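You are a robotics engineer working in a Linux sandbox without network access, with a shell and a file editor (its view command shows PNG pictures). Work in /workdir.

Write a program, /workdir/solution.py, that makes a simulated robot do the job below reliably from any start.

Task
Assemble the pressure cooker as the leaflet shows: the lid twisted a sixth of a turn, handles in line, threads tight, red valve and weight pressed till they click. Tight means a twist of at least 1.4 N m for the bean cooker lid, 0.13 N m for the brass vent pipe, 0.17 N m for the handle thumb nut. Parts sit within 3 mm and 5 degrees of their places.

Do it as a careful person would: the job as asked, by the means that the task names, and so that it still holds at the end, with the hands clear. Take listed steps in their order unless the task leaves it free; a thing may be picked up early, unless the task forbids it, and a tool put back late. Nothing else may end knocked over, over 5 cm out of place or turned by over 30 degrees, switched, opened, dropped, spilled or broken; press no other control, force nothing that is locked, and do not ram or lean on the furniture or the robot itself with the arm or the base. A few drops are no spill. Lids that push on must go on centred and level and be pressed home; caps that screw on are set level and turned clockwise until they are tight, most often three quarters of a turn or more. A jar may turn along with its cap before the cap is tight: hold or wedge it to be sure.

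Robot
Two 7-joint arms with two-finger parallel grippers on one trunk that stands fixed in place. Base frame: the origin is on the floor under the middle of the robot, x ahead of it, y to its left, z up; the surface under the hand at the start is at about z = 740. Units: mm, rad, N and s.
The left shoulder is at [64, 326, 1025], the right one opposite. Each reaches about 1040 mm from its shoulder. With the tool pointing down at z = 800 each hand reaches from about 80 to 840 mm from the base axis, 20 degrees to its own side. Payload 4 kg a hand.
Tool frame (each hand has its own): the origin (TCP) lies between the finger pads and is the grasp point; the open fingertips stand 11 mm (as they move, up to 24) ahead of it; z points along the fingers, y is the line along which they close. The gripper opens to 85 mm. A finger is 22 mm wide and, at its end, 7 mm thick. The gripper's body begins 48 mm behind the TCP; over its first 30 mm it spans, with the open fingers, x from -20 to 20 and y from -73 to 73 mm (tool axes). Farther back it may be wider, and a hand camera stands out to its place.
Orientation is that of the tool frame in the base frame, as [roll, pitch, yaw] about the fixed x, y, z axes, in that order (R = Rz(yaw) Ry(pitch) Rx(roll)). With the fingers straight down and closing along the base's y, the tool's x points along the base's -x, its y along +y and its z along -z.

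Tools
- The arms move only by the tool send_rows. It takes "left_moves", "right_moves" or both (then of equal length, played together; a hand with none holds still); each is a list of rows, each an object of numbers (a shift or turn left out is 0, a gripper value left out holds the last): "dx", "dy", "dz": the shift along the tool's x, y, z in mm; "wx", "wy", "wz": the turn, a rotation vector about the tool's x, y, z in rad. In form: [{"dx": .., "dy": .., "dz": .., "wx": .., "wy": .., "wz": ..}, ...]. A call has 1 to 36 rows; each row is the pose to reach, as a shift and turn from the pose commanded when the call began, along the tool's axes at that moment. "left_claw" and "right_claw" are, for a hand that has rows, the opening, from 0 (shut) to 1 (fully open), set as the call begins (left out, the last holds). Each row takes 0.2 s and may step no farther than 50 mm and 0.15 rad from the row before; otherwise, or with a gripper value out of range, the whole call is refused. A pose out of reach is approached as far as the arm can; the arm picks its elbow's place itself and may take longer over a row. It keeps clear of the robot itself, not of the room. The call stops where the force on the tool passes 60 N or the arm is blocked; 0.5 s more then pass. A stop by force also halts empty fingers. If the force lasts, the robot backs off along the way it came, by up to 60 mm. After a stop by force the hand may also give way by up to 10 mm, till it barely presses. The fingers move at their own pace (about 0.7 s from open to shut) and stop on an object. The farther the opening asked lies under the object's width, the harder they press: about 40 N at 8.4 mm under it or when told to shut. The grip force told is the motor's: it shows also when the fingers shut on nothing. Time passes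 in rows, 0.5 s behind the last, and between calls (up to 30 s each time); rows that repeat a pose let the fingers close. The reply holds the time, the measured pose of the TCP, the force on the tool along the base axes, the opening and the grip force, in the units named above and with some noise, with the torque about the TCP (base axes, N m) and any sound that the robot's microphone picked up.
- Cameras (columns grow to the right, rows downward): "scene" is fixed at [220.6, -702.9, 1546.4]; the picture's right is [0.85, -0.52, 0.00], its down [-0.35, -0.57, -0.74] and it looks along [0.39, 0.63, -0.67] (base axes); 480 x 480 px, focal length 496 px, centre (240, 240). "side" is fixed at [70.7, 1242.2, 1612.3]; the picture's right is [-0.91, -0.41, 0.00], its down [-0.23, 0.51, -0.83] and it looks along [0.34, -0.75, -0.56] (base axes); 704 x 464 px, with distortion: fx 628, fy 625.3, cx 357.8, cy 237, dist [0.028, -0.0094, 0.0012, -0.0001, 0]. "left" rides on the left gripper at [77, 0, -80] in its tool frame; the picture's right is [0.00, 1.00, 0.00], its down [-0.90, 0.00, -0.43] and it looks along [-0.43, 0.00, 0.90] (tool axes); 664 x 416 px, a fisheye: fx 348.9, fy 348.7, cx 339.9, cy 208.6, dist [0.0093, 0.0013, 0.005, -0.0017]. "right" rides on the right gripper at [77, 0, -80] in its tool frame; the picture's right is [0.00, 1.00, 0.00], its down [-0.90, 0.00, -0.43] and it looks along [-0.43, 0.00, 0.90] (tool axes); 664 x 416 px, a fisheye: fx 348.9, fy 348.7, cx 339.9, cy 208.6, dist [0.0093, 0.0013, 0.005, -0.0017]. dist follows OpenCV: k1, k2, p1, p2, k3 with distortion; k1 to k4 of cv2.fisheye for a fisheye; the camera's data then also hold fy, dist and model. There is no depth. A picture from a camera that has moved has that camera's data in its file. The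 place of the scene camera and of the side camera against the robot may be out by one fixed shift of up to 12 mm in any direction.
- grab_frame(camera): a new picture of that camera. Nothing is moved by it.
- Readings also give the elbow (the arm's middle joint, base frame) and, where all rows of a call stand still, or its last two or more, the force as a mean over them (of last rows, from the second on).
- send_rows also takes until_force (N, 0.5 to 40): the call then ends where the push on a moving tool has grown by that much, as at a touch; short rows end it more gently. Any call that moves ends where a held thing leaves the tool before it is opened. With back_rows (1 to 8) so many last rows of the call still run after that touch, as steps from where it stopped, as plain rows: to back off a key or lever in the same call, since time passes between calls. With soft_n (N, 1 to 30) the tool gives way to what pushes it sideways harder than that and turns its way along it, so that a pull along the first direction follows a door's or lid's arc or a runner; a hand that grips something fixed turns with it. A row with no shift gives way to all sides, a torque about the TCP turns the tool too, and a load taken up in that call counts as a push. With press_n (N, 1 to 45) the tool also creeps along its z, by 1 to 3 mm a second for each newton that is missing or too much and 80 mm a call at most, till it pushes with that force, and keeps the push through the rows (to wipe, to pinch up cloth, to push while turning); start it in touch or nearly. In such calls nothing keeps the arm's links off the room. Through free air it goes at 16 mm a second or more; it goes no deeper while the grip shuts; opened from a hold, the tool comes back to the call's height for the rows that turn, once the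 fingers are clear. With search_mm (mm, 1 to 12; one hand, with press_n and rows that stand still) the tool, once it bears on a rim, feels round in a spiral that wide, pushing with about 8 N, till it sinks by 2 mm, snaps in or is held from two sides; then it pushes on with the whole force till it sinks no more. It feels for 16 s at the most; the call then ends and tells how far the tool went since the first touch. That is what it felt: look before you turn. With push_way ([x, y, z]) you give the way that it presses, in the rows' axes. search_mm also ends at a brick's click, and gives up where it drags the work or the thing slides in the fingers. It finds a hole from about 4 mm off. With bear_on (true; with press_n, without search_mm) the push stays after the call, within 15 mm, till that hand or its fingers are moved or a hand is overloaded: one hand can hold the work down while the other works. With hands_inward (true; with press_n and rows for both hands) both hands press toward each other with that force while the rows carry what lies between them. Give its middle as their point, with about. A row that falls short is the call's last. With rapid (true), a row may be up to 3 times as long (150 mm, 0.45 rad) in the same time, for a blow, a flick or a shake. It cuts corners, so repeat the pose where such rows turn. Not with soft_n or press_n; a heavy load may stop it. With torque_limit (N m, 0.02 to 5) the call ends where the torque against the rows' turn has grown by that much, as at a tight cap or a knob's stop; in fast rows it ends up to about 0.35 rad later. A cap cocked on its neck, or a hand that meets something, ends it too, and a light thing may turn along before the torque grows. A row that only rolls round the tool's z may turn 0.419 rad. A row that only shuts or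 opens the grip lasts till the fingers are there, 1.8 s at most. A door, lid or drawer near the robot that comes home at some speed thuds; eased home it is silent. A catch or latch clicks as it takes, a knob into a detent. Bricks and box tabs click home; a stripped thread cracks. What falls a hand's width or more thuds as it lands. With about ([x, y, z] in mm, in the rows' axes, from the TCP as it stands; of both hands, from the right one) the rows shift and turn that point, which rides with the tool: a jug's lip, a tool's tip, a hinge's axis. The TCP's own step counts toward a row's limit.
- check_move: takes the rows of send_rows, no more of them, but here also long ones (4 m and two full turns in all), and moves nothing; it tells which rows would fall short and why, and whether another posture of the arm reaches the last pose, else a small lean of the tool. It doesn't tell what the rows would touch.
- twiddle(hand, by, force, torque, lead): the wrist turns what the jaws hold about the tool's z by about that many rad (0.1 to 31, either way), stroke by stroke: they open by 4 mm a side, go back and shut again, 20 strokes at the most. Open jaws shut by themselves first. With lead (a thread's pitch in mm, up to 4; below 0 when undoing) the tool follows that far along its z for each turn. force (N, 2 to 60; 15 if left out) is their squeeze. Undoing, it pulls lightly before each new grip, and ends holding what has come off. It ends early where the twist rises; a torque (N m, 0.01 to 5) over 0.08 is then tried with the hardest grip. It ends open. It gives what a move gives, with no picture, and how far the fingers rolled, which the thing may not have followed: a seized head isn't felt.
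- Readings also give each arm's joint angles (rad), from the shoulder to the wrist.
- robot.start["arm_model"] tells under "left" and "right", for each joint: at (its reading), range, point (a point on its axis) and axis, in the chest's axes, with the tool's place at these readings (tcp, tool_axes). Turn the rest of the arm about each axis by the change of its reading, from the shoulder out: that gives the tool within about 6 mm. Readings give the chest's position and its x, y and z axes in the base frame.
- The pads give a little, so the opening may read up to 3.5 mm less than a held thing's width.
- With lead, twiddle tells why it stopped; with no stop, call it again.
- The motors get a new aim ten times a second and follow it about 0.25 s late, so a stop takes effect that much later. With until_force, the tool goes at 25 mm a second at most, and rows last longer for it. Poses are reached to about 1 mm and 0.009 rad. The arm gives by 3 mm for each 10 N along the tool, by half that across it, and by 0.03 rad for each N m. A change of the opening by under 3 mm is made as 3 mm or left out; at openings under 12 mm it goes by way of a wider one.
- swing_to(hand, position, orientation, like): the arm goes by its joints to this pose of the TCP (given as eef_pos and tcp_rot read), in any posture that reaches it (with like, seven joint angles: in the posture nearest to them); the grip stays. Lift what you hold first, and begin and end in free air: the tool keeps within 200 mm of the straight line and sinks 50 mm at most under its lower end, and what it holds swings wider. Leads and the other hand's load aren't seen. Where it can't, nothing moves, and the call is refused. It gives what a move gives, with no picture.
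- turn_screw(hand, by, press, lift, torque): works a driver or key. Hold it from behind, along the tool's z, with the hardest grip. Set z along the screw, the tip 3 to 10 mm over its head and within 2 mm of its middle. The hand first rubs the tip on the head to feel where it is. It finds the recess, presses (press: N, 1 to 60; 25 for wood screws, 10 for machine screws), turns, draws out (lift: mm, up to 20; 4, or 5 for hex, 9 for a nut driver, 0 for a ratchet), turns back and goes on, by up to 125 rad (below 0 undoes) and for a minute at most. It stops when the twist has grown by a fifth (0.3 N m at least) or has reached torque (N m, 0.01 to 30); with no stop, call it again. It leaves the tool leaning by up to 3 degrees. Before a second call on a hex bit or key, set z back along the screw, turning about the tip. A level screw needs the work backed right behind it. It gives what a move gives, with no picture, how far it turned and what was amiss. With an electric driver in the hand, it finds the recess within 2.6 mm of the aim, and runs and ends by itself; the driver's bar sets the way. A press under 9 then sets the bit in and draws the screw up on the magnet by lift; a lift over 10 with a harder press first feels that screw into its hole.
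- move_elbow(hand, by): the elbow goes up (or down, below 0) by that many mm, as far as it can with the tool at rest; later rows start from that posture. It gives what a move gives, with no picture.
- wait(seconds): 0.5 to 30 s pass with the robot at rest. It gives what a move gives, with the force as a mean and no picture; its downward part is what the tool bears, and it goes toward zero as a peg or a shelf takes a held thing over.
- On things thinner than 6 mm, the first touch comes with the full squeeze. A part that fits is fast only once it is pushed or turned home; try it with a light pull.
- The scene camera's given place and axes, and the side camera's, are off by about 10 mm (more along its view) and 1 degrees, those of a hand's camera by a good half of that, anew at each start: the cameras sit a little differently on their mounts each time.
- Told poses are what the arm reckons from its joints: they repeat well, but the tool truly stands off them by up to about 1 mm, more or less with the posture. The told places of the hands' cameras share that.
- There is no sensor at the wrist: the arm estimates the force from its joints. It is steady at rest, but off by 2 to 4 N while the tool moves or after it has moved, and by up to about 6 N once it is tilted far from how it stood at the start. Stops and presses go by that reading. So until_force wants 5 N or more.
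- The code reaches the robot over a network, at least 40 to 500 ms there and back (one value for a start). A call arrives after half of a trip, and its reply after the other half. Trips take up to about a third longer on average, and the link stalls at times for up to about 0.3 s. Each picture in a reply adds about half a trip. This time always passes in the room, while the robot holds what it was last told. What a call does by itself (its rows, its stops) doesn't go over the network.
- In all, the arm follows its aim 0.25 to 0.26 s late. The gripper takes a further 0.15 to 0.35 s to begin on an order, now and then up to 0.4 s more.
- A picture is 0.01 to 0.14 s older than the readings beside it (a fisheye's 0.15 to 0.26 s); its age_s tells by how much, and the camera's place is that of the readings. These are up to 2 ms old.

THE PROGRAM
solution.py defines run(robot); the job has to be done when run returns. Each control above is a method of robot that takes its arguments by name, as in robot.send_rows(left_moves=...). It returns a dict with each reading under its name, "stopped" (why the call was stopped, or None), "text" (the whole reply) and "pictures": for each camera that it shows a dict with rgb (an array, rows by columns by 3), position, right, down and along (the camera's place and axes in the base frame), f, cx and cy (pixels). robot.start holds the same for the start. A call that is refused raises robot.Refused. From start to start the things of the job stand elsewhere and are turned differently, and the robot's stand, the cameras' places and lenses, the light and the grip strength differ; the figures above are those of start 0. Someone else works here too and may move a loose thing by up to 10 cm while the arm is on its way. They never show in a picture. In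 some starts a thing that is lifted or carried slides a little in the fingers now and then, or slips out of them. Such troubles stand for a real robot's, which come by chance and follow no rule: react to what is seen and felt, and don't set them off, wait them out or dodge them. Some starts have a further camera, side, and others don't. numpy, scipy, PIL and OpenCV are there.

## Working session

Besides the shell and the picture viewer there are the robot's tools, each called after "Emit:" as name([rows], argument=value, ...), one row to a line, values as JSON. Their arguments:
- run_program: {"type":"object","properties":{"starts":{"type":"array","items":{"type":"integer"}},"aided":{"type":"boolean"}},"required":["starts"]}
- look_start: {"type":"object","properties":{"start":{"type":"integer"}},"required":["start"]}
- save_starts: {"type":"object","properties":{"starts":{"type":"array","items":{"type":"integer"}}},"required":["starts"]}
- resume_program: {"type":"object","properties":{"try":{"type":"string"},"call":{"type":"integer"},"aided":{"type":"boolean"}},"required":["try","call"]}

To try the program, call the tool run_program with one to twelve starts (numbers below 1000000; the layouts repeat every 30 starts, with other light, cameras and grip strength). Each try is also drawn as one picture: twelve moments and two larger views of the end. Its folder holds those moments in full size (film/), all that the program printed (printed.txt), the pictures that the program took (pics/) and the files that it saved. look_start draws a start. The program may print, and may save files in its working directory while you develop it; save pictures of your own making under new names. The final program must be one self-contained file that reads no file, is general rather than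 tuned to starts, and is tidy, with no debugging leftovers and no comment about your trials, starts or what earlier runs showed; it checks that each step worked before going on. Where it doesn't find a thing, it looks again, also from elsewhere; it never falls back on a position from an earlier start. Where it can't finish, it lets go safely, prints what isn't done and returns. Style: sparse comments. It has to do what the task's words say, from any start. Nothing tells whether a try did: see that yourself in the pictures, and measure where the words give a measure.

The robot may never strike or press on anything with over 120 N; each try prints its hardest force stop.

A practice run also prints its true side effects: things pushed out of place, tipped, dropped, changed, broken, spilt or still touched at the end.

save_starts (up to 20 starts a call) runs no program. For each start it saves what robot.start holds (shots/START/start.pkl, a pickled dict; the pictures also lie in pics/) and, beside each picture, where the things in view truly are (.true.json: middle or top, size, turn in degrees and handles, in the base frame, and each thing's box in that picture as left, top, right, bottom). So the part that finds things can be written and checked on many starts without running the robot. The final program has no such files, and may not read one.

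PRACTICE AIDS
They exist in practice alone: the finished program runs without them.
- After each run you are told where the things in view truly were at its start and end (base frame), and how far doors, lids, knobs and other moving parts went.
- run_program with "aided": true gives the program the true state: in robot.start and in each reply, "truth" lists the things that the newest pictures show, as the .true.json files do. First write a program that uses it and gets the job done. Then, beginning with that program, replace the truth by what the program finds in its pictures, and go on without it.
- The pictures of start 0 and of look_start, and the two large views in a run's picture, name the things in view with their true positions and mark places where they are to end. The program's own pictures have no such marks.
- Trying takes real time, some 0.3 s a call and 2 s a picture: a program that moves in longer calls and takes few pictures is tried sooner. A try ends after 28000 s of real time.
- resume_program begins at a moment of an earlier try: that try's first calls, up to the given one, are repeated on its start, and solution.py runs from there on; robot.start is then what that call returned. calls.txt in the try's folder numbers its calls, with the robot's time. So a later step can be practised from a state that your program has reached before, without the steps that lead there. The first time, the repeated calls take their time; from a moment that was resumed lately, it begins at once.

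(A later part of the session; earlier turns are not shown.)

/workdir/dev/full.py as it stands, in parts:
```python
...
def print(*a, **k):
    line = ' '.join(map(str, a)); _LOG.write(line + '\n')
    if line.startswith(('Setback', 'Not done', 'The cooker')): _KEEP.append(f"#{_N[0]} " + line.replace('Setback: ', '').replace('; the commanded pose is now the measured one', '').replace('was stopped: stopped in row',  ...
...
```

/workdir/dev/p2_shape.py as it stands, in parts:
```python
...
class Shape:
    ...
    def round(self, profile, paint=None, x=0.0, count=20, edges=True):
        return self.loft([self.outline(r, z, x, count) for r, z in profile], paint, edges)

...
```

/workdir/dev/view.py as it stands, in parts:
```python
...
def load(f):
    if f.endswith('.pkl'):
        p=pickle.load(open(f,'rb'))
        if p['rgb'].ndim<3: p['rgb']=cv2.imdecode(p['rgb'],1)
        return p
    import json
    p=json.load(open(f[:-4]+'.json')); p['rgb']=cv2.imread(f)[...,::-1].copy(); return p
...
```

```bash
cd /workdir; cat dev/p3_view.py; cat dev/L dev/sub.py dev/mk.sh dev/full.py dev/dbg.py
```

```text
# ---------------------------------------------------------------- the fingers and the camera

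# A paint's warmth (red over green) and yellowness, as logarithms against the table's, and their spreads.
PAINTS = {"table": (0.0, 0.0, 0.06, 0.05), "steel": (0.17, -0.07, 0.06, 0.06), "black": (0.18, -0.09, 0.07, 0.07),
          "cream": (0.19, -0.01, 0.05, 0.05), "wood": (0.43, -0.02, 0.06, 0.06), "orange": (0.68, -0.07, 0.08, 0.07),
          "red": (1.25, -1.07, 0.23, 0.23), "brass": (0.32, 0.72, 0.13, 0.25)}


def tip_reach(gap):
    """How far the fingertips stand ahead of the TCP."""
    return -32.7 + math.sqrt(57.15 ** 2 - (gap / 2 - 5.6) ** 2)


@functools.lru_cache(64)
def finger_shape(gap, edges=False):
    shape, tip = Shape(1.0), tip_reach(gap)
    pad = rounded(tip - 37.7, tip, -11, 11, 0, 4.95)
    for s in (-1, 1):
        def ys(a, b):
            return sorted(s * (0.503 * gap - 0.2 + y) for y in (a, b))
        shape.loft([[(x, y, z) for z, x in pad] for y in ys(0.24, 6.96)], edges=edges)
        shape.box((-8, 8), ys(6.96, 16), (tip - 45, tip - 7), edges=False)
        shape.box((-20, 20), ys(0, 48), (tip - 90, tip - 40.7), edges=False)
    shape.rows = [row for row in shape.rows if row[2] > tip - 33.7]
    return shape


def edge_field(rgb, blur):
    """Edge strength and doubled edge direction at each pixel."""
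    soft = cv2.GaussianBlur(rgb, (0, 0), blur)
    gy, gx = np.gradient(soft, axis=(0, 1))
    field = np.dstack([(gy * gy - gx * gx).sum(2), -2 * (gx * gy).sum(2)])
    floor = ((9 + 0.075 * soft.mean(2)) / (0.8 + blur)) ** 2
    return (field / (floor + np.linalg.norm(field, axis=2))[..., None]).astype(np.float32)


class View:
    """A hand camera's picture; the camera's pose has x to the right, y down and z ahead."""

    def __init__(self, picture, tool, mount, gap, load=None):
        self.rgb = cv2.GaussianBlur(picture["rgb"].astype(np.float32), (0, 0), 0.6)
        self.focus = np.array([picture["f"], picture.get("fy", picture["f"])])
        self.centre = np.array([picture["cx"], picture["cy"]])
        self.dist = np.r_[np.asarray(picture["dist"])[3::-1], 1.0]
        self.tool, self.camera, self.gap = tool, tool @ mount, gap
        self.held = [(SHAPES[load.name], tool @ load.pose)] if load else []

    @property
    def eye(self):
        return self.camera.p

    def project(self, points):
        q = (np.asarray(points, float) - self.eye) @ self.camera.R
        r = np.hypot(q[..., 0], q[..., 1]) + 1e-9
        angle = np.arctan2(r, q[..., 2])
        bent = angle * np.polyval(self.dist, np.minimum(angle, 1.4) ** 2)
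        return q[..., :2] * (bent / r)[..., None] * self.focus + self.centre

    def ray(self, pixels):
        q = (np.asarray(pixels, float) - self.centre) / self.focus
        angle = bent = np.hypot(q[..., 0], q[..., 1]) + 1e-9
        for _ in range(4):
            angle = bent / np.polyval(self.dist, angle ** 2)
        return np.concatenate([q * (np.sin(angle) / bent)[..., None], np.cos(angle)[..., None]], -1) @ self.camera.R.T

    def within(self, pixels, margin=4):
        return ((pixels > margin) & (pixels < np.array(self.rgb.shape[1::-1]) - 1 - margin)).all(-1)

    def shows(self, points, grow=0.8):
        points, back = np.atleast_2d(points), self.tool.inv
        return self.within(self.project(points)) & ~finger_shape(self.gap).hides(back(self.eye), back(points), grow)

    def sample(self, pixels, image=None):
        places = np.asarray(pixels, np.float32)
        return cv2.remap(self.rgb if image is None else image, places[..., 0], places[..., 1], cv2.INTER_LINEAR,
                         borderMode=cv2.BORDER_REPLICATE)

    def free(self):
        """A picture that is 1 where the camera sees past the fingers."""
        height, width = self.rgb.shape[:2]
        pixels = np.dstack(np.meshgrid(np.linspace(0, width, width // 4), np.linspace(0, height, height // 4)))
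        free = self.shows(self.eye + 300 * self.ray(pixels.reshape(-1, 2)), 3.0).reshape(pixels.shape[:2])
        return cv2.resize(free.astype(np.float32), (width, height))

    def field(self):
        return edge_field(self.rgb, 1.3)

    def table(self):
        """The table's colour, which is the bluest wide surface."""
        colours = self.rgb[::4, ::4].reshape(-1, 3)
        colours = colours[(colours.max(1) < 250) & (colours.min(1) > 45)]
        if len(colours) < 100:
            return np.array([146.0, 170.0, 178.0])
        blue = (colours[:, 2] - colours[:, 0]) / (colours.sum(1) + 30)
        return np.median(colours[np.abs(blue - np.quantile(blue, 0.88, method="lower")) < 0.02], 0)

    def paint(self, name, pixels):
        """How much the colour at each pixel is like a paint."""
        red, green, blue = np.moveaxis(np.log((self.sample(pixels) + 8) / (self.table + 8)), -1, 0)
        a, b, a_spread, b_spread = PAINTS[name]
        off = ((red - green - a) / a_spread) ** 2 + ((2 * green - red - blue - b) / b_spread) ** 2
        like = 1 / (1 + off ** 2 / 16)
        dark = np.clip(0.5 - 3 * (red + 0.35), 0, 1)
        return like * (dark if name == "black" else 1 - 0.5 * dark if name in ("steel", "cream") else 1)

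    def steps(self, points, along, span):
        """The strongest colour steps across edges: their distances in pixels, strengths, and pixels per mm."""
        across = unit(np.cross(points - self.eye, along))
        pixels = self.project(points)
        tangent = unit(self.project(points + along * 0.1) - pixels)
        normal = np.c_[-tangent[:, 1], tangent[:, 0]]
        scale = ((self.project(points + across * 0.1) - pixels) * normal).sum(1) * 10
        s = np.arange(-span - 1.5, span + 1.51, 0.5)
        line = pixels[:, None] + normal[:, None] * s[:, None]
        colours = sum(self.sample(line + tangent[:, None] * t) for t in (-0.9, 0, 0.9)) / 3
        g = np.linalg.norm(colours[:, 3:] - colours[:, :-3], axis=2)
        g /= 12 + 0.05 * (colours[:, 3:] + colours[:, :-3]).mean(2)
        a, b, c = g[:, :-2], g[:, 1:-1], g[:, 2:]
        peak = np.where((b > a) & (b >= c), b * b / (1 + b * b), 0)
        place = (s[2:-3] + 0.25) + 0.25 * np.clip((a - c) / np.minimum(a - 2 * b + c, -1e-9), -1, 1)
        best = np.argsort(-peak, 1)[:, :4]
        return np.take_along_axis(place, best, 1), np.take_along_axis(peak, best, 1), across * scale[:, None]


# ---------------------------------------------------------------- matching shapes to pictures

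FLAT = (8, 8, 0.7, 1e-4, 1e-4, 0.1)
FREE = (8, 8, 2, 0.15, 0.15, 0.15)


def seen_edges(shape, pose, view, others=()):
    """A shape's edges in a view, with their weights. With no shape, the outline of the fingers."""
    points, along, length, outward = (shape or finger_shape(view.gap, True)).edges(pose.inv(view.eye))
    points, along = pose(points), along @ pose.R.T
    sight = points - view.eye
    weight = length * np.linalg.norm(np.cross(along, sight), axis=1) / (sight ** 2).sum(1) * view.focus[0] / 3
    weight = np.minimum(weight, 2) * np.where(outward.any(1), 1, 0.7 if shape else 0)
    keep = (view.shows(points) if shape else view.within(view.project(points))) & (weight > 0)
    for other, place in (o for o in (*others, *view.held) if o[0] is not shape):
        keep[keep] = ~other.hides(place.inv(view.eye), place.inv(points[keep]), -0.4)
    return points[keep], along[keep], weight[keep], outward[keep] @ pose.R.T


def pull(places, strengths, moved, width):
    """Each sample's soft choice among its steps: the distance left in pixels, and how well it is met."""
    left = places - moved[:, None]
    w = strengths * np.exp(-0.5 * (left / width) ** 2)
    sharp = w * w + 1e-12
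    return (sharp * left).sum(1) / sharp.sum(1), w.max(1)


def fit(shape, pose, views, slack=FLAT, spans=(6, 3, 2), others=(), frame=None, lean=1e-7):
    """Moves a shape onto the edges in the views. Gives its pose and the share of its edges that are met.

    slack says how far it may shift and turn along the frame's axes, and lean how far the camera of the views
    may turn about the TCP. Others may hide it.
    """
    frame = block_diag(*[np.eye(3) if frame is None else frame] * 2, np.eye(3))
    stiff = frame @ np.diag(np.r_[slack, [lean] * 3] ** -2.0) @ frame.T
    gone, score = np.zeros(9), 0.0
    for span in spans:
        found = []
        for view in views:
            points, along, weight, _ = seen_edges(shape, pose, view, others)
            if len(points) > 3:
                places, strengths, across = view.steps(points, along, span)
                J = np.c_[across, np.cross(points - pose.p, across), np.cross(across, points - view.tool.p) @ view.tool.R]
                found.append((places, strengths, J, weight))
        if sum(len(f[0]) for f in found) < 20:
            return pose, 0.0
        places, strengths, J, weight = map(np.concatenate, zip(*found))
        step = np.zeros(9)
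        for width in np.geomspace(span * 0.6, max(0.6, span * 0.2), 7):
            left, met = pull(places, strengths, J @ step, width)
            Jw = J.T * (met * weight)
            step += np.linalg.solve(Jw @ J + stiff, Jw @ left - stiff @ (gone + step))
        pose, gone = (pose + step[:3]).turned(step[3:6]), gone + step
        for view in views:
            view.camera = view.camera.turned(view.tool.R @ step[6:], view.tool.p)
        score = np.average(pull(places, strengths, J @ step, 0.8)[1], weights=weight)
    return pose, float(score)


def grid(*ranges):
    return np.array(list(itertools.product(*(np.arange(-int(r / s), int(r / s) + 1) * s for r, s in ranges))), float)


def scan(shape, pose, views, shifts, most=60):
    """Tries a shape at many small shifts. Gives the most evidence from edges and the pose that has it."""
    total = np.zeros(len(shifts))
    for view in views:
        points, along, weight, _ = seen_edges(shape, pose, view)
        if len(points) > 8:
            pick = np.searchsorted(np.cumsum(weight), (np.arange(most) + 0.5) / most * weight.sum())
            points, pixels = points[pick], view.project(points[pick])
            x, y = unit(view.project(points + along[pick] * 0.1) - pixels).T
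            rates = view.project(points + np.eye(3)[:, None]) - pixels
            field = view.sample(pixels + np.tensordot(shifts, rates, 1), view.field)
            total += (field[..., 0] * (x * x - y * y) + field[..., 1] * 2 * x * y - 0.15).mean(1) * weight.sum()
    return total.max(), pose + shifts[np.argmax(total)]


def painted(shape, pose, views):
    """How much more of its paints there is on a shape than just around it."""
    gains = []
    for view, (paint, faces) in itertools.product(views, shape.faces.items()):
        eye, faces = pose.inv(view.eye), np.asarray(faces)
        inside = faces[(unit(eye - faces[:, :3]) * faces[:, 3:]).sum(1) > 0.4, :3]
        inside = pose(inside[~shape.hides(eye, inside)])
        rim, _, _, outward = seen_edges(shape, pose, view)
        around = (rim + 3 * outward)[outward.any(1)]
        inside, around = inside[view.shows(inside)], around[~shape.hides(eye, pose.inv(around), 1.5)]
        inside, around = (view.paint(paint, view.project(p)[None])[0] if len(p) else [0] for p in (inside, around))
        gains.extend(inside - np.mean(around))
    return max(0.0, np.mean(gains or [0]))
#!/bin/sh
# L run start [from to] : steps only, or all calls between two numbers
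f=$(ls -d /workdir/runs/*$1_start$2)/log.txt
if [ -z "$3" ]; then grep -v '^  #' $f | cut -c1-${W:-150}
else awk -v a=$3 -v b=$4 '/^  #/{n=substr($1,2)+0} n>=a && n<=b' $f | sed 's/stopped in row/row/; s/ (left hand)//; s/ (right hand)//; s/left_//; s/right_//; s/{.stopped.*//; s/,.push_way[^]]*]//' | { [ -n "$S" ] && grep -v '^  #' || cat; } | cut -c1-${W:-170}; fi
def sub(f,a,b):
    s=open(f).read(); assert s.count(a)==1,(f,a,s.count(a)); open(f,'w').write(s.replace(a,b))
def between(f,a,b,new):
    s=open(f).read(); i=s.index(a); j=s.index(b,i); open(f,'w').write(s[:i]+new+s[j:])
cd /workdir; cat dev/p[1-9]_*.py dev/dbg.py dev/full.py ${1:+dev/$1.py} > solution.py; python3 -m py_compile solution.py


def _wrap(cls, name, before=None, after=None):
    f = getattr(cls, name)
    def g(self, *a, **k):
        if before: before(self, *a, **k)
        r = f(self, *a, **k)
        if after: after(self, r, *a, **k)
        return r
    setattr(cls, name, g)
def _short(a): return ' '.join(x if isinstance(x, str) else x.name for x in a if isinstance(x, (str, Arm)))
def _clock(self): return f"[#{_N[0]} t{self.link.readings.get('clock')}]"
def _tr(n):
    t = TRUTH.get(n)
    return f"true c{t['centre']} s{t['size']} yaw {t.get('yaw')}" if t else ''
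def _err(self, n, pose):
    if n not in TRUTH: return ''
    t = TRUTH[n]; c = pose(SHAPES[n].cloud)
    if n in SMALL: d = (c.min(0)+c.max(0))/2 - t['centre']; return f"err {d}"
    tp = true_pose(n); return f"err {pose.p - tp.p} {wrap(pose.yaw - tp.yaw)/DEG:.1f}"
for _n in ('survey','place_pot','seal','close','set_lid','twist_lid','mount','insert','shift','recover','put','tighten','press','push_home','sweep'):
    _wrap(Assembly, _n, before=lambda self, *a, _n=_n, **k: print(f"== {_n} {_short(a)} {_clock(self)}"))
_wrap(Assembly, 'examine', after=lambda self, r, n, *a, **k: print(f"   examine {n}: " + (f"{ps(r[0])} {_err(self, n, r[0])}" if r[0] else f"NONE leads {[ps(p) for p in r[1]]} guess {ps(a[0])} {_tr(n)}"), _clock(self)))
_wrap(Assembly, 'survey', after=lambda self, r: [print(f"   {n}: {ps(p)} {_err(self, n, p)}") for n, p in self.scene.poses.items()])
_wrap(Assembly, 'plan_pot', after=lambda self, r: print(f"   plan_pot {ps(r[0])} {r[1]}"))
_wrap(Assembly, 'reach_for', after=lambda self, r, n, *a: print(f"   grip {n} {r.arm.name} {ps(r.grip)} w{r.width} o{r.opening} final {r.final} gap {r.arm.gap} held {ps(r.arm.load.pose)}", _clock(self)))
_wrap(Assembly, 'check_load', after=lambda self, r, arm: print(f"   load {ps(r)} {_err(self, arm.load.name, arm.pose @ r)}", _clock(self)))
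_wrap(Assembly, 'view_closed_pot', after=lambda self, r: print(f'   closed {r/DEG:.1f} pot', _err(self, 'pot', self.scene.poses['pot'])))
_wrap(Assembly, 'feel', after=lambda self, r, *a: print(f"   feel -> {r:.1f}", _clock(self)))
_wrap(Assembly, 'miss', after=lambda self, r, n: print(f"   miss {n} {r[0]:.1f} {r[1]:.1f}"))
import time as _time, traceback as _tb, builtins as _b
_LOG = open('log.txt', 'w', buffering=1); _KEEP = []
def print(*a, **k):
    line = ' '.join(map(str, a)); _LOG.write(line + '\n')
    if line.startswith(('Setback', 'Not done', 'The cooker')): _KEEP.append(f"#{_N[0]} " + line.replace('Setback: ', '').replace('; the commanded pose is now the measured one', '').replace('was stopped: stopped in row', 'row')[:110])
def _verdict():
    if 'lid' not in TRUTH: return ''
    pot, lid = true_pose('pot'), true_pose('lid'); out = [f"lid {norm((lid.p-pot.p)[:2]):.0f}/{lid.p[2]-pot.p[2]-116:.0f}/{wrap(lid.yaw-pot.yaw)/DEG:.0f}"]
    for n, s in SEATS.items():
        q = lid.inv(true_pose(n).p); out.append(f"{n[:3]} {math.hypot(q[0]-s.x, q[1]):.0f}/{q[2]-s.home:.0f}")
    return ' '.join(out)
_wr = Assembly.wrench
def _wrench(arm, torque, opening):
    seq, send = [], arm.send
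    def s2(rows, *a, **k):
        r = send(rows, *a, **k)
        if len(rows) == 3 and rows[0]['wz'] == 0.05: seq.append(round(100 * arm.read('moment')[2]))
        if 'heard' in r['text']: seq.append(re.search('heard:.*', r['text'])[0])
        return r
    arm.send = s2; QUIET[0] = True
    try: r = _wr(arm, OVER or torque, opening)
    finally: del arm.send; QUIET[0] = False
    print('   wrench', r, ' '.join(map(str, seq[:5])), '|', ' '.join(map(str, seq[5:])))
    return r or (OVER and max(x for x in seq if not isinstance(x, str)) > 35)
Assembly.wrench = staticmethod(_wrench); OVER = 0
_run = run
def run(robot):
    t0 = _time.process_time()
    try: _run(robot)
    except Exception: _LOG.write(_tb.format_exc()); _KEEP.append(_tb.format_exc()[-600:])
    _b.print('\n'.join(_KEEP[-12:])); _b.print('cpu', round(_time.process_time() - t0), _verdict())


import pickle as _pk, os as _os
np.set_printoptions(precision=1, suppress=True, linewidth=170)
TRUTH = {}; QUIET = [False]
_N = [0]
NAMES = {'bean cooker pot':'pot','bean cooker lid':'lid','cooker sealing ring':'ring','valve board':'board','cooker lid handle':'handle','handle thumb nut':'nut','red safety valve':'valve','valve washer':'washer','brass vent pipe':'pipe','valve weight':'weight','pressure cooker leaflet':'leaflet'}
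def _note(rep):
    for t in rep.get('truth') or []: TRUTH[NAMES.get(t['name'],t['name'])] = t
_call = Link.call
def _logged(self, name, **a):
    if not TRUTH: _note(self.robot.start)
    rep = _call(self, name, **a); _N[0] += 1; _note(rep)
    if name != 'grab_frame':
        h = a.get('hand') or ('left' if 'left_moves' in a else 'right')
        extra = {k: (round(v,2) if isinstance(v,float) else v) for k, v in a.items() if not k.endswith('moves') and k not in ('hand','position','orientation','like','about')}
        known = ('clock','left_','right_','chest','left joints allow','right joints allow')
        text = ' | '.join(l for l in rep.get('text','').split('\n') if not l.startswith(known))
        text = text.replace('the commanded pose now lies on the row\'s line, as far along as the tool got','').replace('the force on the tool changed by as much as was asked','FORCE')
        if name == 'twiddle': text += str({k: v for k, v in rep.items() if not k.startswith(known) and k not in ('text','truth','pictures')})
        if h+'_eef_pos' in rep and not QUIET[0]:
            print(f"  #{_N[0]} {rep['clock']} {name[:4]} {h[0]} {extra or ''} p{rep[h+'_eef_pos']} F{rep[h+'_ft_force']} M{rep[h+'_moment']} g{rep[h+'_finger_gap']}/{rep[h+'_grasp_force']} {text}".replace(', ',','))
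    return rep
Link.call = _logged
_look = Arm.look
def _saved(self):
    v = _look(self); v.n = _N[0]; picture = self.link.readings['pictures'][self.name]
    _pk.dump(dict(picture, rgb=cv2.imencode('.jpg',picture['rgb'],[cv2.IMWRITE_JPEG_QUALITY,98,cv2.IMWRITE_JPEG_SAMPLING_FACTOR,cv2.IMWRITE_JPEG_SAMPLING_FACTOR_444])[1], pose=(self.pose.p, self.pose.R), mount=(self.mount.p, self.mount.R), gap=self.gap, truth=dict(TRUTH), hand=self.name), open(f'v{_N[0]:04d}.pkl', 'wb'))
    if not QUIET[0]: print(f'  #{_N[0]} look {self.name}')
    return v
Arm.look = _saved
def true_pose(n, T=None):
    t = (T or TRUTH)[n]; c = np.array(t['centre'], float); y = t['yaw']*DEG
    off = {'pot':71.5,'lid':29,'handle':76.5}.get(n,0)
    return level(at(c-off*way(y), c[2]-t['size'][2]/2), y)
def ps(p): return f"{p.p} yaw {p.yaw/DEG:.1f} tilt {p.tilt/DEG:.1f}"

_send = Arm.send
def _sent(self, *a, **k):
    r = _send(self, *a, **k); m = self.pose.p - self.aim.p
    if SHOWMISS: print('      miss', m, turn_of(self.pose.R @ self.aim.R.T)*1000)
    return r
Arm.send = _sent
SHOWMISS = False
```

```bash
cd /workdir; W=200 dev/L 049 18 235 280; ls runs/049_start18 | head -80 | tr '\n' ' '; cat dev/view.py
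```

```text
  #235 590.5 send l  p[585.2,-55.1,908.8] F[17.4,-2.2,2.7] M[0.0,-0.08,1.49] g27.0/32.8 
  #236 592.1 send l {'claw': 0.68} p[573.7,-57.5,903.8] F[-1.4,-0.2,1.3] M[0.05,-0.29,-0.11] g58.1/0.0 
  #237 593.4 send l  p[573.8,-57.5,903.7] F[-1.3,-0.1,1.2] M[0.03,-0.29,-0.13] g58.1/0.0 
  #238 595.0 send r {'claw': 0.61} p[609.8,-206.8,843.9] F[0.3,2.1,0.9] M[-0.4,0.1,0.08] g51.7/0.0 
  #239 596.3 send r  p[609.8,-206.9,843.8] F[0.3,2.1,1.0] M[-0.4,0.11,0.08] g51.7/0.1 
  #240 598.8 send l  p[574.9,-57.0,964.0] F[-0.4,0.6,0.4] M[-0.05,-0.13,-0.08] g58.1/0.0 
  #241 601.4 send r  p[609.3,-207.2,904.1] F[1.7,1.5,-0.7] M[-0.3,0.28,0.12] g51.7/0.1 
  #242 605.8 send r  p[429.7,-458.9,1080.2] F[1.3,2.1,0.8] M[-0.25,0.45,-0.18] g51.7/0.1 
  #243 606.9 swin r  p[429.5,-460.0,1080.4] F[1.5,1.4,1.0] M[-0.15,0.46,-0.14] g51.7/0.0 
  #244 610.3 send l {'claw': 1.0} p[591.1,-57.1,1016.1] F[-1.6,1.4,0.4] M[-0.16,-0.28,-0.15] g84.7/0.1 
  #245 look left
  #246 615.3 send l {'claw': 1.0} p[591.3,-56.5,1016.5] F[-0.7,0.0,0.8] M[0.05,-0.12,-0.13] g84.7/0.0 
  #247 look left
  #248 620.4 send l {'claw': 1.0} p[591.3,-57.0,1017.0] F[-1.1,1.2,0.4] M[-0.11,-0.03,-0.08] g85.1/0.1 
  #249 look left
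   examine lid: [574.   15.1 856. ] yaw -81.0 tilt 0.0 err [0.5 0.4 1. ] 0.0 [#249 t620.4]
   closed 0.2 pot err [0.3 1.2 0.6] -0.2
== mount handle [#249 t620.4]
   miss handle inf -151.8
   miss handle inf -151.8
== insert handle [#249 t620.4]
  #250 626.1 send l {'claw': 1.0} p[527.9,241.1,904.7] F[-1.1,0.9,1.1] M[-0.1,-0.25,-0.06] g85.1/0.0 
  #251 look left
  #252 631.2 send l {'claw': 1.0} p[525.5,240.0,903.9] F[-1.1,1.4,0.6] M[-0.29,-0.37,-0.02] g84.7/0.1 
  #253 look left
  #254 636.3 send l {'claw': 1.0} p[524.6,240.2,904.6] F[-1.1,0.6,1.0] M[0.07,-0.14,-0.09] g84.7/0.1 
  #255 look left
   examine handle: [486.8 306.  740.1] yaw -60.1 tilt 0.0 err [0.1 0.7 0.1] -0.1 [#255 t636.3]
  #256 640.7 send l {'claw': 0.54} p[502.3,280.3,811.6] F[-0.7,0.1,1.5] M[0.0,-0.04,-0.15] g46.0/0.0 
  #257 look left
  #258 643.2 send l  p[501.0,280.0,791.4] F[-1.3,-0.3,0.9] M[0.01,-0.18,0.06] g46.0/0.0 
  #259 646.0 send l {'until_force': 9} p[501.8,279.9,766.0] F[-1.1,-0.3,1.3] M[0.02,-0.11,0.0] g46.0/0.0 
  #260 648.0 send l {'claw': 0.0} p[501.9,280.0,766.3] F[-1.3,0.0,1.3] M[-0.09,-0.15,-0.02] g30.0/32.9 
  #261 649.3 send l  p[501.9,280.0,766.3] F[-1.2,0.1,1.5] M[-0.09,-0.13,-0.03] g30.0/32.5 
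   grip handle left [501.8 280.  766.3] yaw -60.1 tilt 180.0 w29.8 o45.8 final True gap 30.0 held [-30.    0.   26.1] yaw -0.0 tilt 179.9 [#261 t649.3]
  #262 651.7 send l  p[502.0,279.5,811.2] F[-1.1,0.1,-1.1] M[0.01,-0.21,-0.17] g30.0/32.6 
  #263 656.8 send l  p[586.3,-86.2,978.9] F[-1.1,1.0,0.4] M[-0.09,-0.03,-0.14] g30.0/32.4 
  #264 658.4 send l  p[590.3,-87.7,978.8] F[-1.7,0.6,-0.7] M[0.0,-0.23,-0.05] g30.0/32.6 
  #265 look left
  #266 663.4 send l  p[590.2,-88.5,979.1] F[-1.1,0.6,-1.7] M[-0.04,0.0,-0.06] g30.0/32.7 
  #267 look left
  #268 668.5 send l  p[590.2,-88.9,979.0] F[-1.2,-0.3,-0.5] M[0.06,-0.08,0.05] g30.0/32.8 
  #269 look left
   examine lid: [573.9  15.2 856. ] yaw -81.0 tilt 0.0 err [0.5 0.6 1. ] 0.0 [#269 t668.5]
  #270 675.0 send l  p[586.7,-85.3,981.8] F[-0.4,1.2,0.1] M[-0.14,-0.05,-0.07] g30.0/32.3 
  #271 676.7 send l  p[590.3,-89.0,961.5] F[-1.4,-0.4,-0.2] M[0.17,-0.23,-0.07] g30.0/32.5 
  #272 look left
   load [-30.1  -0.   25.7] yaw 0.1 tilt 179.5 err [  8.6 -53.7   0.9] -0.0 [#272 t676.7]
  #273 679.0 send l  p[590.3,-88.9,959.2] F[-1.6,0.1,-0.1] M[0.11,-0.25,-0.06] g30.0/32.6 
  #274 680.5 send l  p[590.3,-89.0,954.8] F[-0.1,0.7,0.1] M[0.03,0.03,-0.02] g30.0/33.1 
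  #275 682.0 send l  p[590.6,-88.5,950.1] F[-0.3,0.0,-0.4] M[0.09,0.03,-0.08] g30.0/33.5 
  #276 684.1 send l {'until_force': 6} p[590.5,-88.5,947.3] F[-0.2,-0.3,1.7] M[0.16,0.0,-0.03] g30.0/32.7 row 6: FORCE; 
  #277 685.6 send l  p[590.6,-88.4,952.0] F[-0.2,0.0,-1.6] M[0.1,-0.05,-0.17] g30.0/32.8 
  #278 687.2 send l  p[594.3,-87.8,959.5] F[-1.0,0.4,0.4] M[-0.02,-0.11,-0.14] g30.0/33.0 
  #279 688.8 send l  p[593.8,-88.2,954.8] F[-1.9,1.3,-0.2] M[-0.18,-0.25,-0.13] g30.0/32.5 
  #280 690.3 send l  p[595.1,-88.8,950.5] F[-1.2,0.7,0.1] M[-0.09,-0.12,-0.14] g30.0/32.6 
calls.txt film film.png log.txt pics printed.txt solution.py v0005.pkl v0008.pkl v0011.pkl v0014.pkl v0016.pkl v0018.pkl v0020.pkl v0024.pkl v0026.pkl v0028.pkl v0030.pkl v0034.pkl v0036.pkl v0038.pkl v0042.pkl v0044.pkl v0046.pkl v0051.pkl v0053.pkl v0055.pkl v0058.pkl v0074.pkl v0076.pkl v0078.pkl v0080.pkl v0094.pkl v0096.pkl v0098.pkl v0100.pkl v0102.pkl v0104.pkl v0106.pkl v0109.pkl v0123.pkl v0125.pkl v0127.pkl v0131.pkl v0133.pkl v0135.pkl v0138.pkl v0145.pkl v0147.pkl v0149.pkl v0152.pkl v0161.pkl v0163.pkl v0165.pkl v0170.pkl v0172.pkl v0174.pkl v0176.pkl v0178.pkl v0180.pkl v0182.pkl v0189.pkl v0191.pkl v0200.pkl v0202.pkl v0204.pkl v0208.pkl v0214.pkl v0245.pkl v0247.pkl v0249.pkl v0251.pkl v0253.pkl v0255.pkl v0257.pkl v0265.pkl v0267.pkl v0269.pkl v0272.pkl v0376.pkl import sys,pickle;sys.path.insert(0,'/workdir/dev')
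from cam import *
def load(f):
    if f.endswith('.pkl'):
        p=pickle.load(open(f,'rb'))
        if p['rgb'].ndim<3: p['rgb']=cv2.imdecode(p['rgb'],1)
        return p
    import json
    p=json.load(open(f[:-4]+'.json')); p['rgb']=cv2.imread(f)[...,::-1].copy(); return p
def sheet(ims,cols):
    h=max(i.shape[0] for i in ims);w=max(i.shape[1] for i in ims)
    rows=(len(ims)+cols-1)//cols; S=np.zeros((rows*h,cols*w,3),np.uint8)
    for k,i in enumerate(ims): S[k//cols*h:k//cols*h+i.shape[0],k%cols*w:k%cols*w+i.shape[1]]=i
    return S
if __name__=='__main__':
    out=sys.argv[1];cols=int(sys.argv[2]);sc=float(sys.argv[3]);ims=[]
    crop=None
    for f in sys.argv[4:]:
        if f.startswith('c='): crop=[int(v) for v in f[2:].split(',')] if f[2:] else None; continue
        im=load(f)['rgb'][...,::-1]
        if crop: im=im[crop[1]:crop[3],crop[0]:crop[2]]
        im=cv2.resize(im,None,fx=sc,fy=sc,interpolation=cv2.INTER_CUBIC if sc>1 else cv2.INTER_AREA)
        cv2.putText(im,f.split('/')[-1][:-4],(3,12),0,0.45,(0,255,255),1); ims.append(im)
    cv2.imwrite(out,sheet(ims,cols))
```

```bash
cd /workdir; W=200 dev/L 049 14 275 335; ls runs/049_start14 | grep v0[23] | tr '\n' ' '
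```

```text
  #275 706.4 send l  p[614.2,33.5,908.4] F[5.8,-3.4,5.6] M[-0.02,0.06,0.68] g22.0/39.2 
  #276 708.6 send l  p[611.3,34.6,908.4] F[6.5,-2.2,4.2] M[-0.38,-0.07,0.65] g22.0/39.1 
  #277 710.8 send l  p[607.7,35.6,908.2] F[6.2,-2.9,3.6] M[-0.26,-0.08,0.85] g22.0/38.9 
  #278 712.9 send l  p[603.9,37.1,908.4] F[6.7,-2.7,3.1] M[-0.35,-0.04,0.64] g22.0/38.6 
  #279 715.1 send l  p[602.4,38.0,908.3] F[10.7,-5.5,4.8] M[0.03,0.09,1.02] g22.8/38.5 
  #280 717.3 send l  p[600.8,40.2,908.5] F[12.3,-5.9,3.8] M[-0.03,0.11,0.9] g24.4/39.1 
  #281 719.4 send l  p[598.3,41.9,908.3] F[14.5,-7.4,4.6] M[0.09,0.16,1.31] g25.6/38.7 
  #282 721.2 send l {'claw': 0.68} p[591.4,44.7,903.0] F[1.9,1.2,1.1] M[-0.33,0.36,-0.08] g58.9/0.7 
  #283 722.6 send l  p[591.5,44.7,903.0] F[2.1,1.2,1.0] M[-0.36,0.37,-0.09] g58.9/0.1 
  #284 724.5 send r {'claw': 0.61} p[545.1,-99.6,843.8] F[-0.2,1.2,0.9] M[-0.08,0.08,0.14] g52.8/0.1 
  #285 725.9 send r  p[545.1,-99.6,843.8] F[-0.1,1.2,1.0] M[-0.08,0.11,0.14] g52.8/0.0 
  #286 728.4 send l  p[592.5,44.5,962.7] F[0.0,0.5,-1.5] M[-0.36,0.04,-0.13] g58.4/0.0 
  #287 731.0 send r  p[544.6,-99.5,904.0] F[-2.7,0.9,0.0] M[-0.04,-0.2,0.03] g52.8/0.1 
  #288 736.0 send r  p[428.9,-460.7,1079.2] F[1.0,0.6,1.7] M[-0.13,0.29,0.03] g52.8/0.0 
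  #289 737.6 send r  p[430.7,-459.8,1080.2] F[0.4,0.3,1.3] M[-0.05,0.12,0.08] g52.8/0.0 
  #290 738.8 swin r  p[429.8,-459.9,1080.1] F[0.5,0.2,1.2] M[-0.02,0.05,0.14] g52.8/0.0 
  #291 741.7 send l {'claw': 1.0} p[605.5,38.9,1015.9] F[0.6,0.2,-0.3] M[-0.1,0.02,-0.09] g85.2/0.1 
  #292 look left
  #293 746.9 send l {'claw': 1.0} p[606.3,39.5,1017.2] F[0.4,-0.3,0.1] M[-0.09,0.09,-0.07] g85.2/0.1 
  #294 look left
  #295 752.0 send l {'claw': 1.0} p[606.4,39.9,1016.9] F[1.9,-0.2,-1.4] M[-0.15,0.38,-0.15] g85.2/0.0 
  #296 look left
   examine lid: [626.7 107.9 855.5] yaw -112.0 tilt 0.0 err [-0.2 -0.   0.5] 0.0 [#296 t752.0]
   closed -0.3 pot err [0.1 0.9 0.3] 0.3
== mount handle [#296 t752.0]
   miss handle inf -151.3
   miss handle inf -151.3
== insert handle [#296 t752.0]
  #297 757.5 send l {'claw': 1.0} p[516.6,226.2,902.7] F[0.5,-1.2,-0.5] M[0.03,0.09,-0.03] g85.2/0.1 
  #298 look left
  #299 762.6 send l {'claw': 1.0} p[515.4,224.4,902.8] F[1.1,0.0,-0.1] M[-0.1,0.23,-0.25] g85.2/0.1 
  #300 look left
  #301 767.8 send l {'claw': 1.0} p[514.6,224.9,902.6] F[0.9,0.3,0.9] M[-0.2,0.19,-0.14] g85.2/0.1 
  #302 look left
   examine handle: [546.2 295.9 739.5] yaw -98.5 tilt 0.0 err [-0.8  0.4 -0.5] 0.5 [#302 t767.8]
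  #303 772.3 send l {'claw': 0.54} p[541.9,272.3,811.3] F[0.9,-1.0,-1.5] M[-0.04,0.24,-0.02] g46.4/0.0 
  #304 look left
  #305 774.9 send l  p[543.1,271.8,791.9] F[0.1,0.1,0.5] M[-0.24,0.09,0.09] g46.4/0.1 
  #306 777.6 send l {'until_force': 9} p[542.8,272.5,766.6] F[1.1,-0.3,-0.9] M[-0.2,0.19,-0.13] g46.4/0.0 
  #307 779.4 send l {'claw': 0.0} p[542.9,272.6,766.8] F[1.6,-0.4,-0.6] M[-0.22,0.25,-0.12] g30.0/39.3 
  #308 780.8 send l  p[542.9,272.6,766.8] F[1.5,-0.6,-0.6] M[-0.12,0.23,-0.12] g30.0/38.6 
   grip handle left [542.6 272.2 766.5] yaw -98.5 tilt 160.0 w29.8 o45.8 final True gap 30.0 held [-31.5   0.   17.3] yaw -0.1 tilt 160.0 [#308 t780.8]
  #309 783.2 send l  p[542.4,273.0,811.9] F[-0.3,-0.6,-3.3] M[-0.07,0.01,-0.11] g30.0/38.8 
  #310 787.8 send l  p[587.8,10.2,978.7] F[1.2,-0.1,-1.4] M[-0.11,0.19,-0.18] g30.0/39.0 
  #311 look left
  #312 793.0 send l  p[587.3,10.6,978.5] F[1.1,0.8,-0.8] M[-0.26,0.25,-0.06] g30.0/39.5 
  #313 look left
  #314 798.2 send l  p[587.6,10.2,1003.7] F[1.2,0.1,-1.8] M[-0.16,0.16,-0.06] g30.0/38.8 
  #315 look left
   examine lid: NONE leads ['[633.9 104.  855.3] yaw -112.6 tilt 0.0', '[616.3 114.  855.4] yaw -107.3 tilt 0.0'] guess [626.7 107.9 855.5] yaw -112.0 tilt 0.0 true c[610.0, 85.0, 888.0] s[272.0, 214.
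  #316 805.3 send l  p[593.1,6.9,1003.3] F[-0.5,1.7,-0.6] M[-0.47,-0.05,-0.06] g30.0/38.7 
  #317 look left
  #318 810.5 send l  p[593.9,7.6,978.5] F[0.4,1.7,-1.0] M[-0.29,0.04,-0.12] g30.0/38.6 
  #319 look left
  #320 815.7 send l  p[594.2,7.0,977.9] F[1.4,0.7,-1.6] M[-0.21,0.24,-0.2] g30.0/39.2 
  #321 look left
   examine lid: NONE leads ['[616.5 114.3 854.8] yaw -103.6 tilt 0.0'] guess [633.9 104.  855.3] yaw -112.6 tilt 0.0 true c[610.0, 85.0, 888.0] s[272.0, 214.0, 66.0] yaw -104.0 [#321 t815.7]
  #322 821.1 send l  p[592.3,12.2,977.9] F[0.9,0.1,-0.1] M[-0.17,0.12,-0.2] g30.0/38.6 
  #323 look left
  #324 826.5 send l  p[591.4,12.2,978.3] F[1.1,1.0,-1.2] M[-0.24,0.23,-0.21] g30.0/38.9 
  #325 look left
  #326 831.7 send l  p[592.1,12.0,1003.6] F[0.7,-0.2,-2.6] M[-0.03,0.17,-0.17] g30.0/38.8 
  #327 look left
   examine lid: [616.3 114.  855.2] yaw -103.5 tilt 0.0 err [-0.7  0.9  0.2] 0.5 [#327 t831.7]
  #328 839.0 send l  p[593.2,16.8,989.0] F[1.6,0.8,-2.4] M[-0.2,0.27,-0.11] g30.0/38.4 
  #329 842.3 send l  p[592.8,18.6,961.2] F[0.3,0.1,-2.9] M[-0.31,0.06,-0.08] g30.0/38.8 
  #330 look left
Setback: the handle is not held as it was taken.
== recover  [#330 t842.3]
  #331 844.3 send l  p[592.7,18.3,961.8] F[0.4,-0.7,-2.0] M[-0.07,0.1,-0.14] g30.0/39.5 
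  #332 847.3 send l {'until_force': 25} p[592.6,18.3,1002.0] F[0.7,-0.2,-2.5] M[-0.27,0.21,-0.23] g30.0/38.8 
== put left [#332 t847.3]
  #333 853.6 send l  p[598.8,311.0,858.4] F[0.8,-0.8,-2.2] M[-0.02,0.22,-0.22] g30.0/38.8 
  #334 855.3 send l  p[599.9,311.9,803.3] F[0.6,-0.7,0.6] M[-0.17,-0.23,0.01] g30.0/38.7 
  #335 857.3 send l  p[598.3,310.7,781.1] F[0.9,-0.5,2.9] M[-0.3,-0.13,-0.07] g30.0/38.9 
v0207.pkl v0209.pkl v0211.pkl v0216.pkl v0218.pkl v0220.pkl v0222.pkl v0224.pkl v0226.pkl v0228.pkl v0236.pkl v0245.pkl v0247.pkl v0249.pkl v0255.pkl v0261.pkl v0292.pkl v0294.pkl v0296.pkl v0298.pkl v0300.pkl v0302.pkl v0304.pkl v0311.pkl v0313.pkl v0315.pkl v0317.pkl v0319.pkl v0321.pkl v0323.pkl v0325.pkl v0327.pkl v0330.pkl v0344.pkl v0346.pkl v0348.pkl v0351.pkl v0359.pkl v0361.pkl v0363.pkl v0366.pkl v0376.pkl v0378.pkl v0380.pkl v0384.pkl v0386.pkl v0388.pkl v0390.pkl v0398.pkl 
```

```bash
cd /workdir; R=runs/049_start18; Q=runs/049_start14; python3 dev/view.py /tmp/a.png 3 0.8 $R/v0255.pkl $R/v0257.pkl $R/v0272.pkl $Q/v0304.pkl $Q/v0311.pkl $Q/v0330.pkl
```

```text
(no output)
```

View /tmp/a.png

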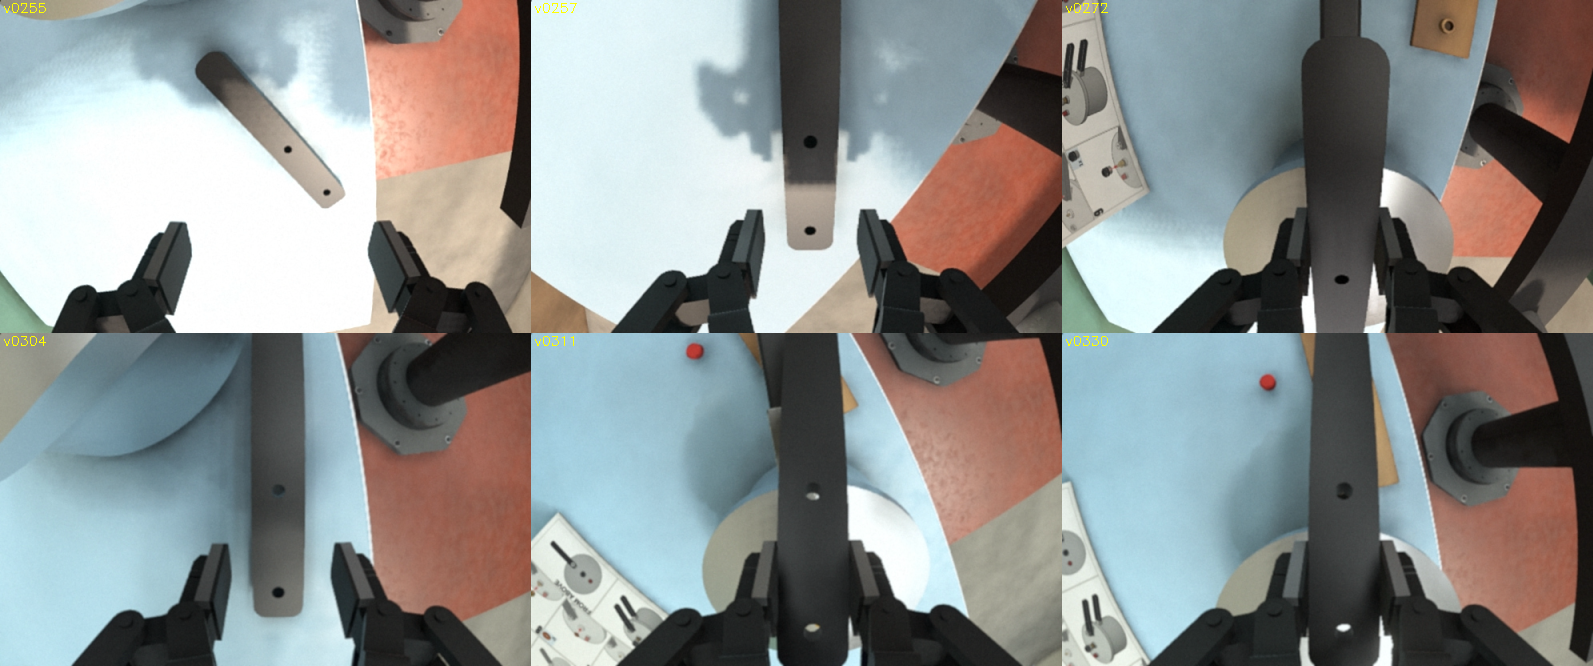

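```bash
cd /workdir; cat dev/fitdev.py | head -40; python3 - <<'E'
import pickle,glob
for r,a,b,ns in (('049_start14',290,335,('lid','handle')),('049_start18',250,275,('handle',))):
  for f in sorted(glob.glob(f'runs/{r}/v*.pkl')):
    n=int(f[-8:-4])
    if a<=n<=b:
        p=pickle.load(open(f,'rb')); print(r,n,[round(x) for x in p['pose'][0]],[(p['truth'][k]['centre'],p['truth'][k]['yaw']) for k in ns])
E
cat runs/049_start14/printed.txt | cut -c1-300 | head; cat runs/049_start18/printed.txt | cut -c1-300 | head
```

```text
exec(open('/workdir/dev/p1_geom.py').read()); exec(open('/workdir/dev/p2_shape.py').read())
import pickle,glob,sys
np.set_printoptions(precision=2,suppress=True,linewidth=170)
sys.path.insert(0,'/workdir/dev')
from view import load,sheet
import cam as CAM
exec(open('/workdir/dev/p3_view.py').read())
M0=Pose([77,0,-80],Rotation.from_matrix(np.array([[0,1,0],[-0.9027,0,-0.4303],[-0.4303,0,0.9027]]).T).as_matrix())
def toolpose(p):
    if 'pose' in p: return Pose(*p['pose'])
    C=Pose(p['position'],Rotation.from_matrix(CAM.axes(p).T).as_matrix()); return C@M0.inv
def mount(d): return Pose(M0.p+d[:3],turn(np.array(d[3:])/100)@M0.R)
def draw(view,items,scale=3,crop=None,raw=None):
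    im=np.clip(view.rgb,0,255).astype(np.uint8)[...,::-1]
    P=[]
    for shape,pose in items:
        p,t,l,rim=shape.edges(pose.inv(view.eye)); p=pose(p); P.append(view.project(p[view.shows(p,-0.3)]))
    P=np.concatenate(P)
    if crop is None: crop=np.r_[np.maximum(P.min(0)-12,0),P.max(0)+12].astype(int)
    if scale>20: scale=scale/max(crop[2]-crop[0],crop[3]-crop[1])
    im=im[crop[1]:crop[3],crop[0]:crop[2]]
    im=cv2.resize(im,None,fx=scale,fy=scale,interpolation=cv2.INTER_CUBIC)
    for u in P: cv2.circle(im,tuple(np.round(((u-crop[:2]+.5)*scale-.5)*8).astype(int)),7,(255,0,255),-1,cv2.LINE_AA,3)
    return im
def devfit(build,x,pics,spans=(10,6,4,2.5,2,2),prior=None,free=None,verbose=True):
    """build(x,k)->(mount,tool,[(shape,pose)]) ; sample order must not depend on x"""
    x=np.array(x,float); x0=x.copy(); free=np.arange(len(x)) if free is None else np.array(free)
    prior=np.full(len(x),30.) if prior is None else np.array(prior,float)
    for span in spans:
        PL=[];ST=[];J=[];K=[]
        for k,pic in enumerate(pics):
            m,tl,items=build(x,k); v=View(pic,tl,m,pic.get('gap',85))
            alts=[]
            for i in free:
                y=x.copy();y[i]+=1e-3;alts.append(build(y,k))
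            for n,(shape,pose) in enumerate(items):
                rows=np.asarray(shape.rows); p,t,l,rim=shape.edges(pose.inv(v.eye))
                if not len(p): continue
                idx=np.array([np.argmin(np.abs(rows[:,:3]-q).sum(1)) for q in p])
                P=pose(p); ok=v.shows(P,-0.3 if shape.spacing==1.0 and 'own' in pic else .8); P=P[ok];idx=idx[ok]
049_start14 292 [606, 39, 1016] [([616.0, 81.0, 888.0], -112.0), ([535.0, 220.0, 749.0], -99.0)]
049_start14 294 [606, 40, 1017] [([616.0, 81.0, 888.0], -112.0), ([535.0, 220.0, 749.0], -99.0)]
049_start14 296 [606, 40, 1017] [([616.0, 81.0, 888.0], -112.0), ([535.0, 220.0, 749.0], -99.0)]
049_start14 298 [517, 226, 903] [([616.0, 81.0, 888.0], -112.0), ([535.0, 220.0, 749.0], -99.0)]
049_start14 300 [515, 224, 903] [([616.0, 81.0, 888.0], -112.0), ([535.0, 220.0, 749.0], -99.0)]
049_start14 302 [515, 225, 903] [([616.0, 81.0, 888.0], -112.0), ([535.0, 220.0, 749.0], -99.0)]
049_start14 304 [542, 272, 811] [([616.0, 81.0, 888.0], -112.0), ([535.0, 220.0, 749.0], -99.0)]
049_start14 311 [588, 10, 979] [([623.0, 77.0, 888.0], -113.0), ([569.0, -21.0, 930.0], -122.0)]
049_start14 313 [587, 11, 978] [([623.0, 77.0, 888.0], -113.0), ([619.0, -9.0, 930.0], -32.0)]
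049_start14 315 [588, 10, 1004] [([610.0, 85.0, 888.0], -104.0), ([607.0, 41.0, 956.0], 58.0)]
049_start14 317 [593, 7, 1003] [([610.0, 85.0, 888.0], -104.0), ([613.0, 39.0, 955.0], 58.0)]
049_start14 319 [594, 8, 978] [([610.0, 85.0, 888.0], -104.0), ([625.0, -12.0, 931.0], -32.0)]
049_start14 321 [594, 7, 978] [([610.0, 85.0, 888.0], -104.0), ([575.0, -25.0, 930.0], -122.0)]
049_start14 323 [592, 12, 978] [([610.0, 85.0, 888.0], -104.0), ([573.0, -19.0, 930.0], -122.0)]
049_start14 325 [591, 12, 978] [([610.0, 85.0, 888.0], -104.0), ([623.0, -7.0, 930.0], -31.0)]
049_start14 327 [592, 12, 1004] [([610.0, 85.0, 888.0], -104.0), ([611.0, 44.0, 955.0], 59.0)]
049_start14 330 [593, 19, 961] [([610.0, 85.0, 888.0], -104.0), ([580.0, -31.0, 930.0], -104.0)]
049_start18 251 [528, 241, 905] [([525.0, 239.0, 749.0], -60.0)]
049_start18 253 [526, 240, 904] [([525.0, 239.0, 749.0], -60.0)]
049_start18 255 [525, 240, 905] [([525.0, 239.0, 749.0], -60.0)]
049_start18 257 [502, 280, 812] [([525.0, 239.0, 749.0], -60.0)]
049_start18 265 [590, -88, 979] [([595.0, -81.0, 962.0], -129.0)]
049_start18 267 [590, -88, 979] [([583.0, -83.0, 962.0], -38.0)]
049_start18 269 [590, -89, 979] [([585.0, -96.0, 961.0], 52.0)]
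049_start18 272 [590, -89, 962] [([589.0, -81.0, 944.0], -81.0)]
#161 the jaws missed the ring.
#330 the handle is not held as it was taken.
#549 there is no free place for the washer.
#574 there is no free place for the washer.
#599 there is no free place for the washer.
#624 there is no free place for the washer.
#649 there is no free place for the washer.
#674 there is no free place for the washer.
#699 there is no free place for the washer.
#724 there is no free place for the washer.
#362 the handle did not go on.
#744 The cooker is assembled.
cpu 109 lid 1/-0/1 han 0/0 nut 1/1 val 1/0 was 1/1 pip 1/1 wei 1/0
```

```bash
cd /workdir; cat dev/res.py; echo ----; cat dev/e4.py; echo ----; grep -n "class LV" -A12 dev/*.py | head -30; sed -n 255,266p runs/049_start18/calls.txt | cut -c1-160; ls runs | tail -30 | tr '\n' ' '
```

```text
def resumed(robot, joined):
    J = Assembly(robot)
    for a in J.arms:
        a.jaws(max(a.gap, 40)); a.go(raised(a, a.aim + UP*60, 1000)); a.swing(a.home)
    for a in J.arms: a.calibrate()
    J.link.call('grab_frame', camera='scene')
    J.table = table_area(J.sweep())
    for n in KINDS: J.scene.poses[n] = true_pose(n) if n in TRUTH else true_pose('pot') + UP*117
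    J.scene.poses['lid'] += UP*1
    for n in joined: J.scene.attach(n, 'pot' if n == 'ring' else 'lid')
    return J
----

def _run(robot):
    J = Assembly(robot); J.survey(); S = J.scene
    J.shift('washer')
    for touch, pre, ask in [(1, 28, 20.5), (1, 28, 18), (1, 28, 0), (0, 28, 20.5), (1, 38, 20.5), (1, 28, 20.5), (1, 28, 18), (0, 38, 20.5), (1, 28, 21.5)]:
        try:
            pose = J.locate('washer', J.right); pose = S.poses['washer'] = righted('washer', pose); arm = J.right
            if pose.tilt > 0.2: J.shift('washer'); pose = J.locate('washer', J.right)
            grip = hand(at(pose.p, TABLE + 0.5 + tip_reach(22.4)), arm.bearing(pose.p))
            J.travel(arm, grip + UP * 45, pre); arm.approach(grip + UP * 5)
            if touch: arm.move(grip - UP * 4, step=1.5, until_force=5, settle=0)
            else: arm.move(grip, step=1.5, until_force=9)
            z0 = arm.pose.p[2]; gap = arm.jaws(ask); z1 = arm.pose.p[2]; f = arm.read('grasp_force')
            arm.go(arm.aim + UP * 30, step=8); v = arm.look(); t = TRUTH['washer']
            _KEEP.append(f"{touch} {pre} {ask}: z {z0:.1f} {z1:.1f} gap {gap} {f} -> {arm.gap} washer {arm.pose.inv(t['centre'])} tilt {t['tilt']}")
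            if arm.gap > 19 and t['centre'][2] > 750:
                arm.move(grip - UP * 3, step=2, until_force=5, settle=0); arm.jaws(36); arm.go(arm.aim + UP * 40)
        except Trouble as e: _KEEP.append(str(e)); J.recover()
----
255 636.7 s grab_frame
256 640.7 s send_rows
257 641.2 s grab_frame
258 643.2 s send_rows
259 646.0 s send_rows
260 648.0 s send_rows
261 649.3 s send_rows
262 651.7 s send_rows
263 656.8 s send_rows
264 658.4 s send_rows
265 658.8 s grab_frame
266 663.4 s send_rows
044_start7 045_start7 046_start0 046_start1 046_start10 046_start11 046_start12 046_start13 046_start2 046_start3 046_start5 046_start6 046_start8 046_start9 047_start0 047_start10 048_start0 048_start10 049_start14 049_start15 049_start16 049_start17 049_start18 049_start19 049_start20 049_start21 049_start22 049_start23 049_start24 049_start25 
```

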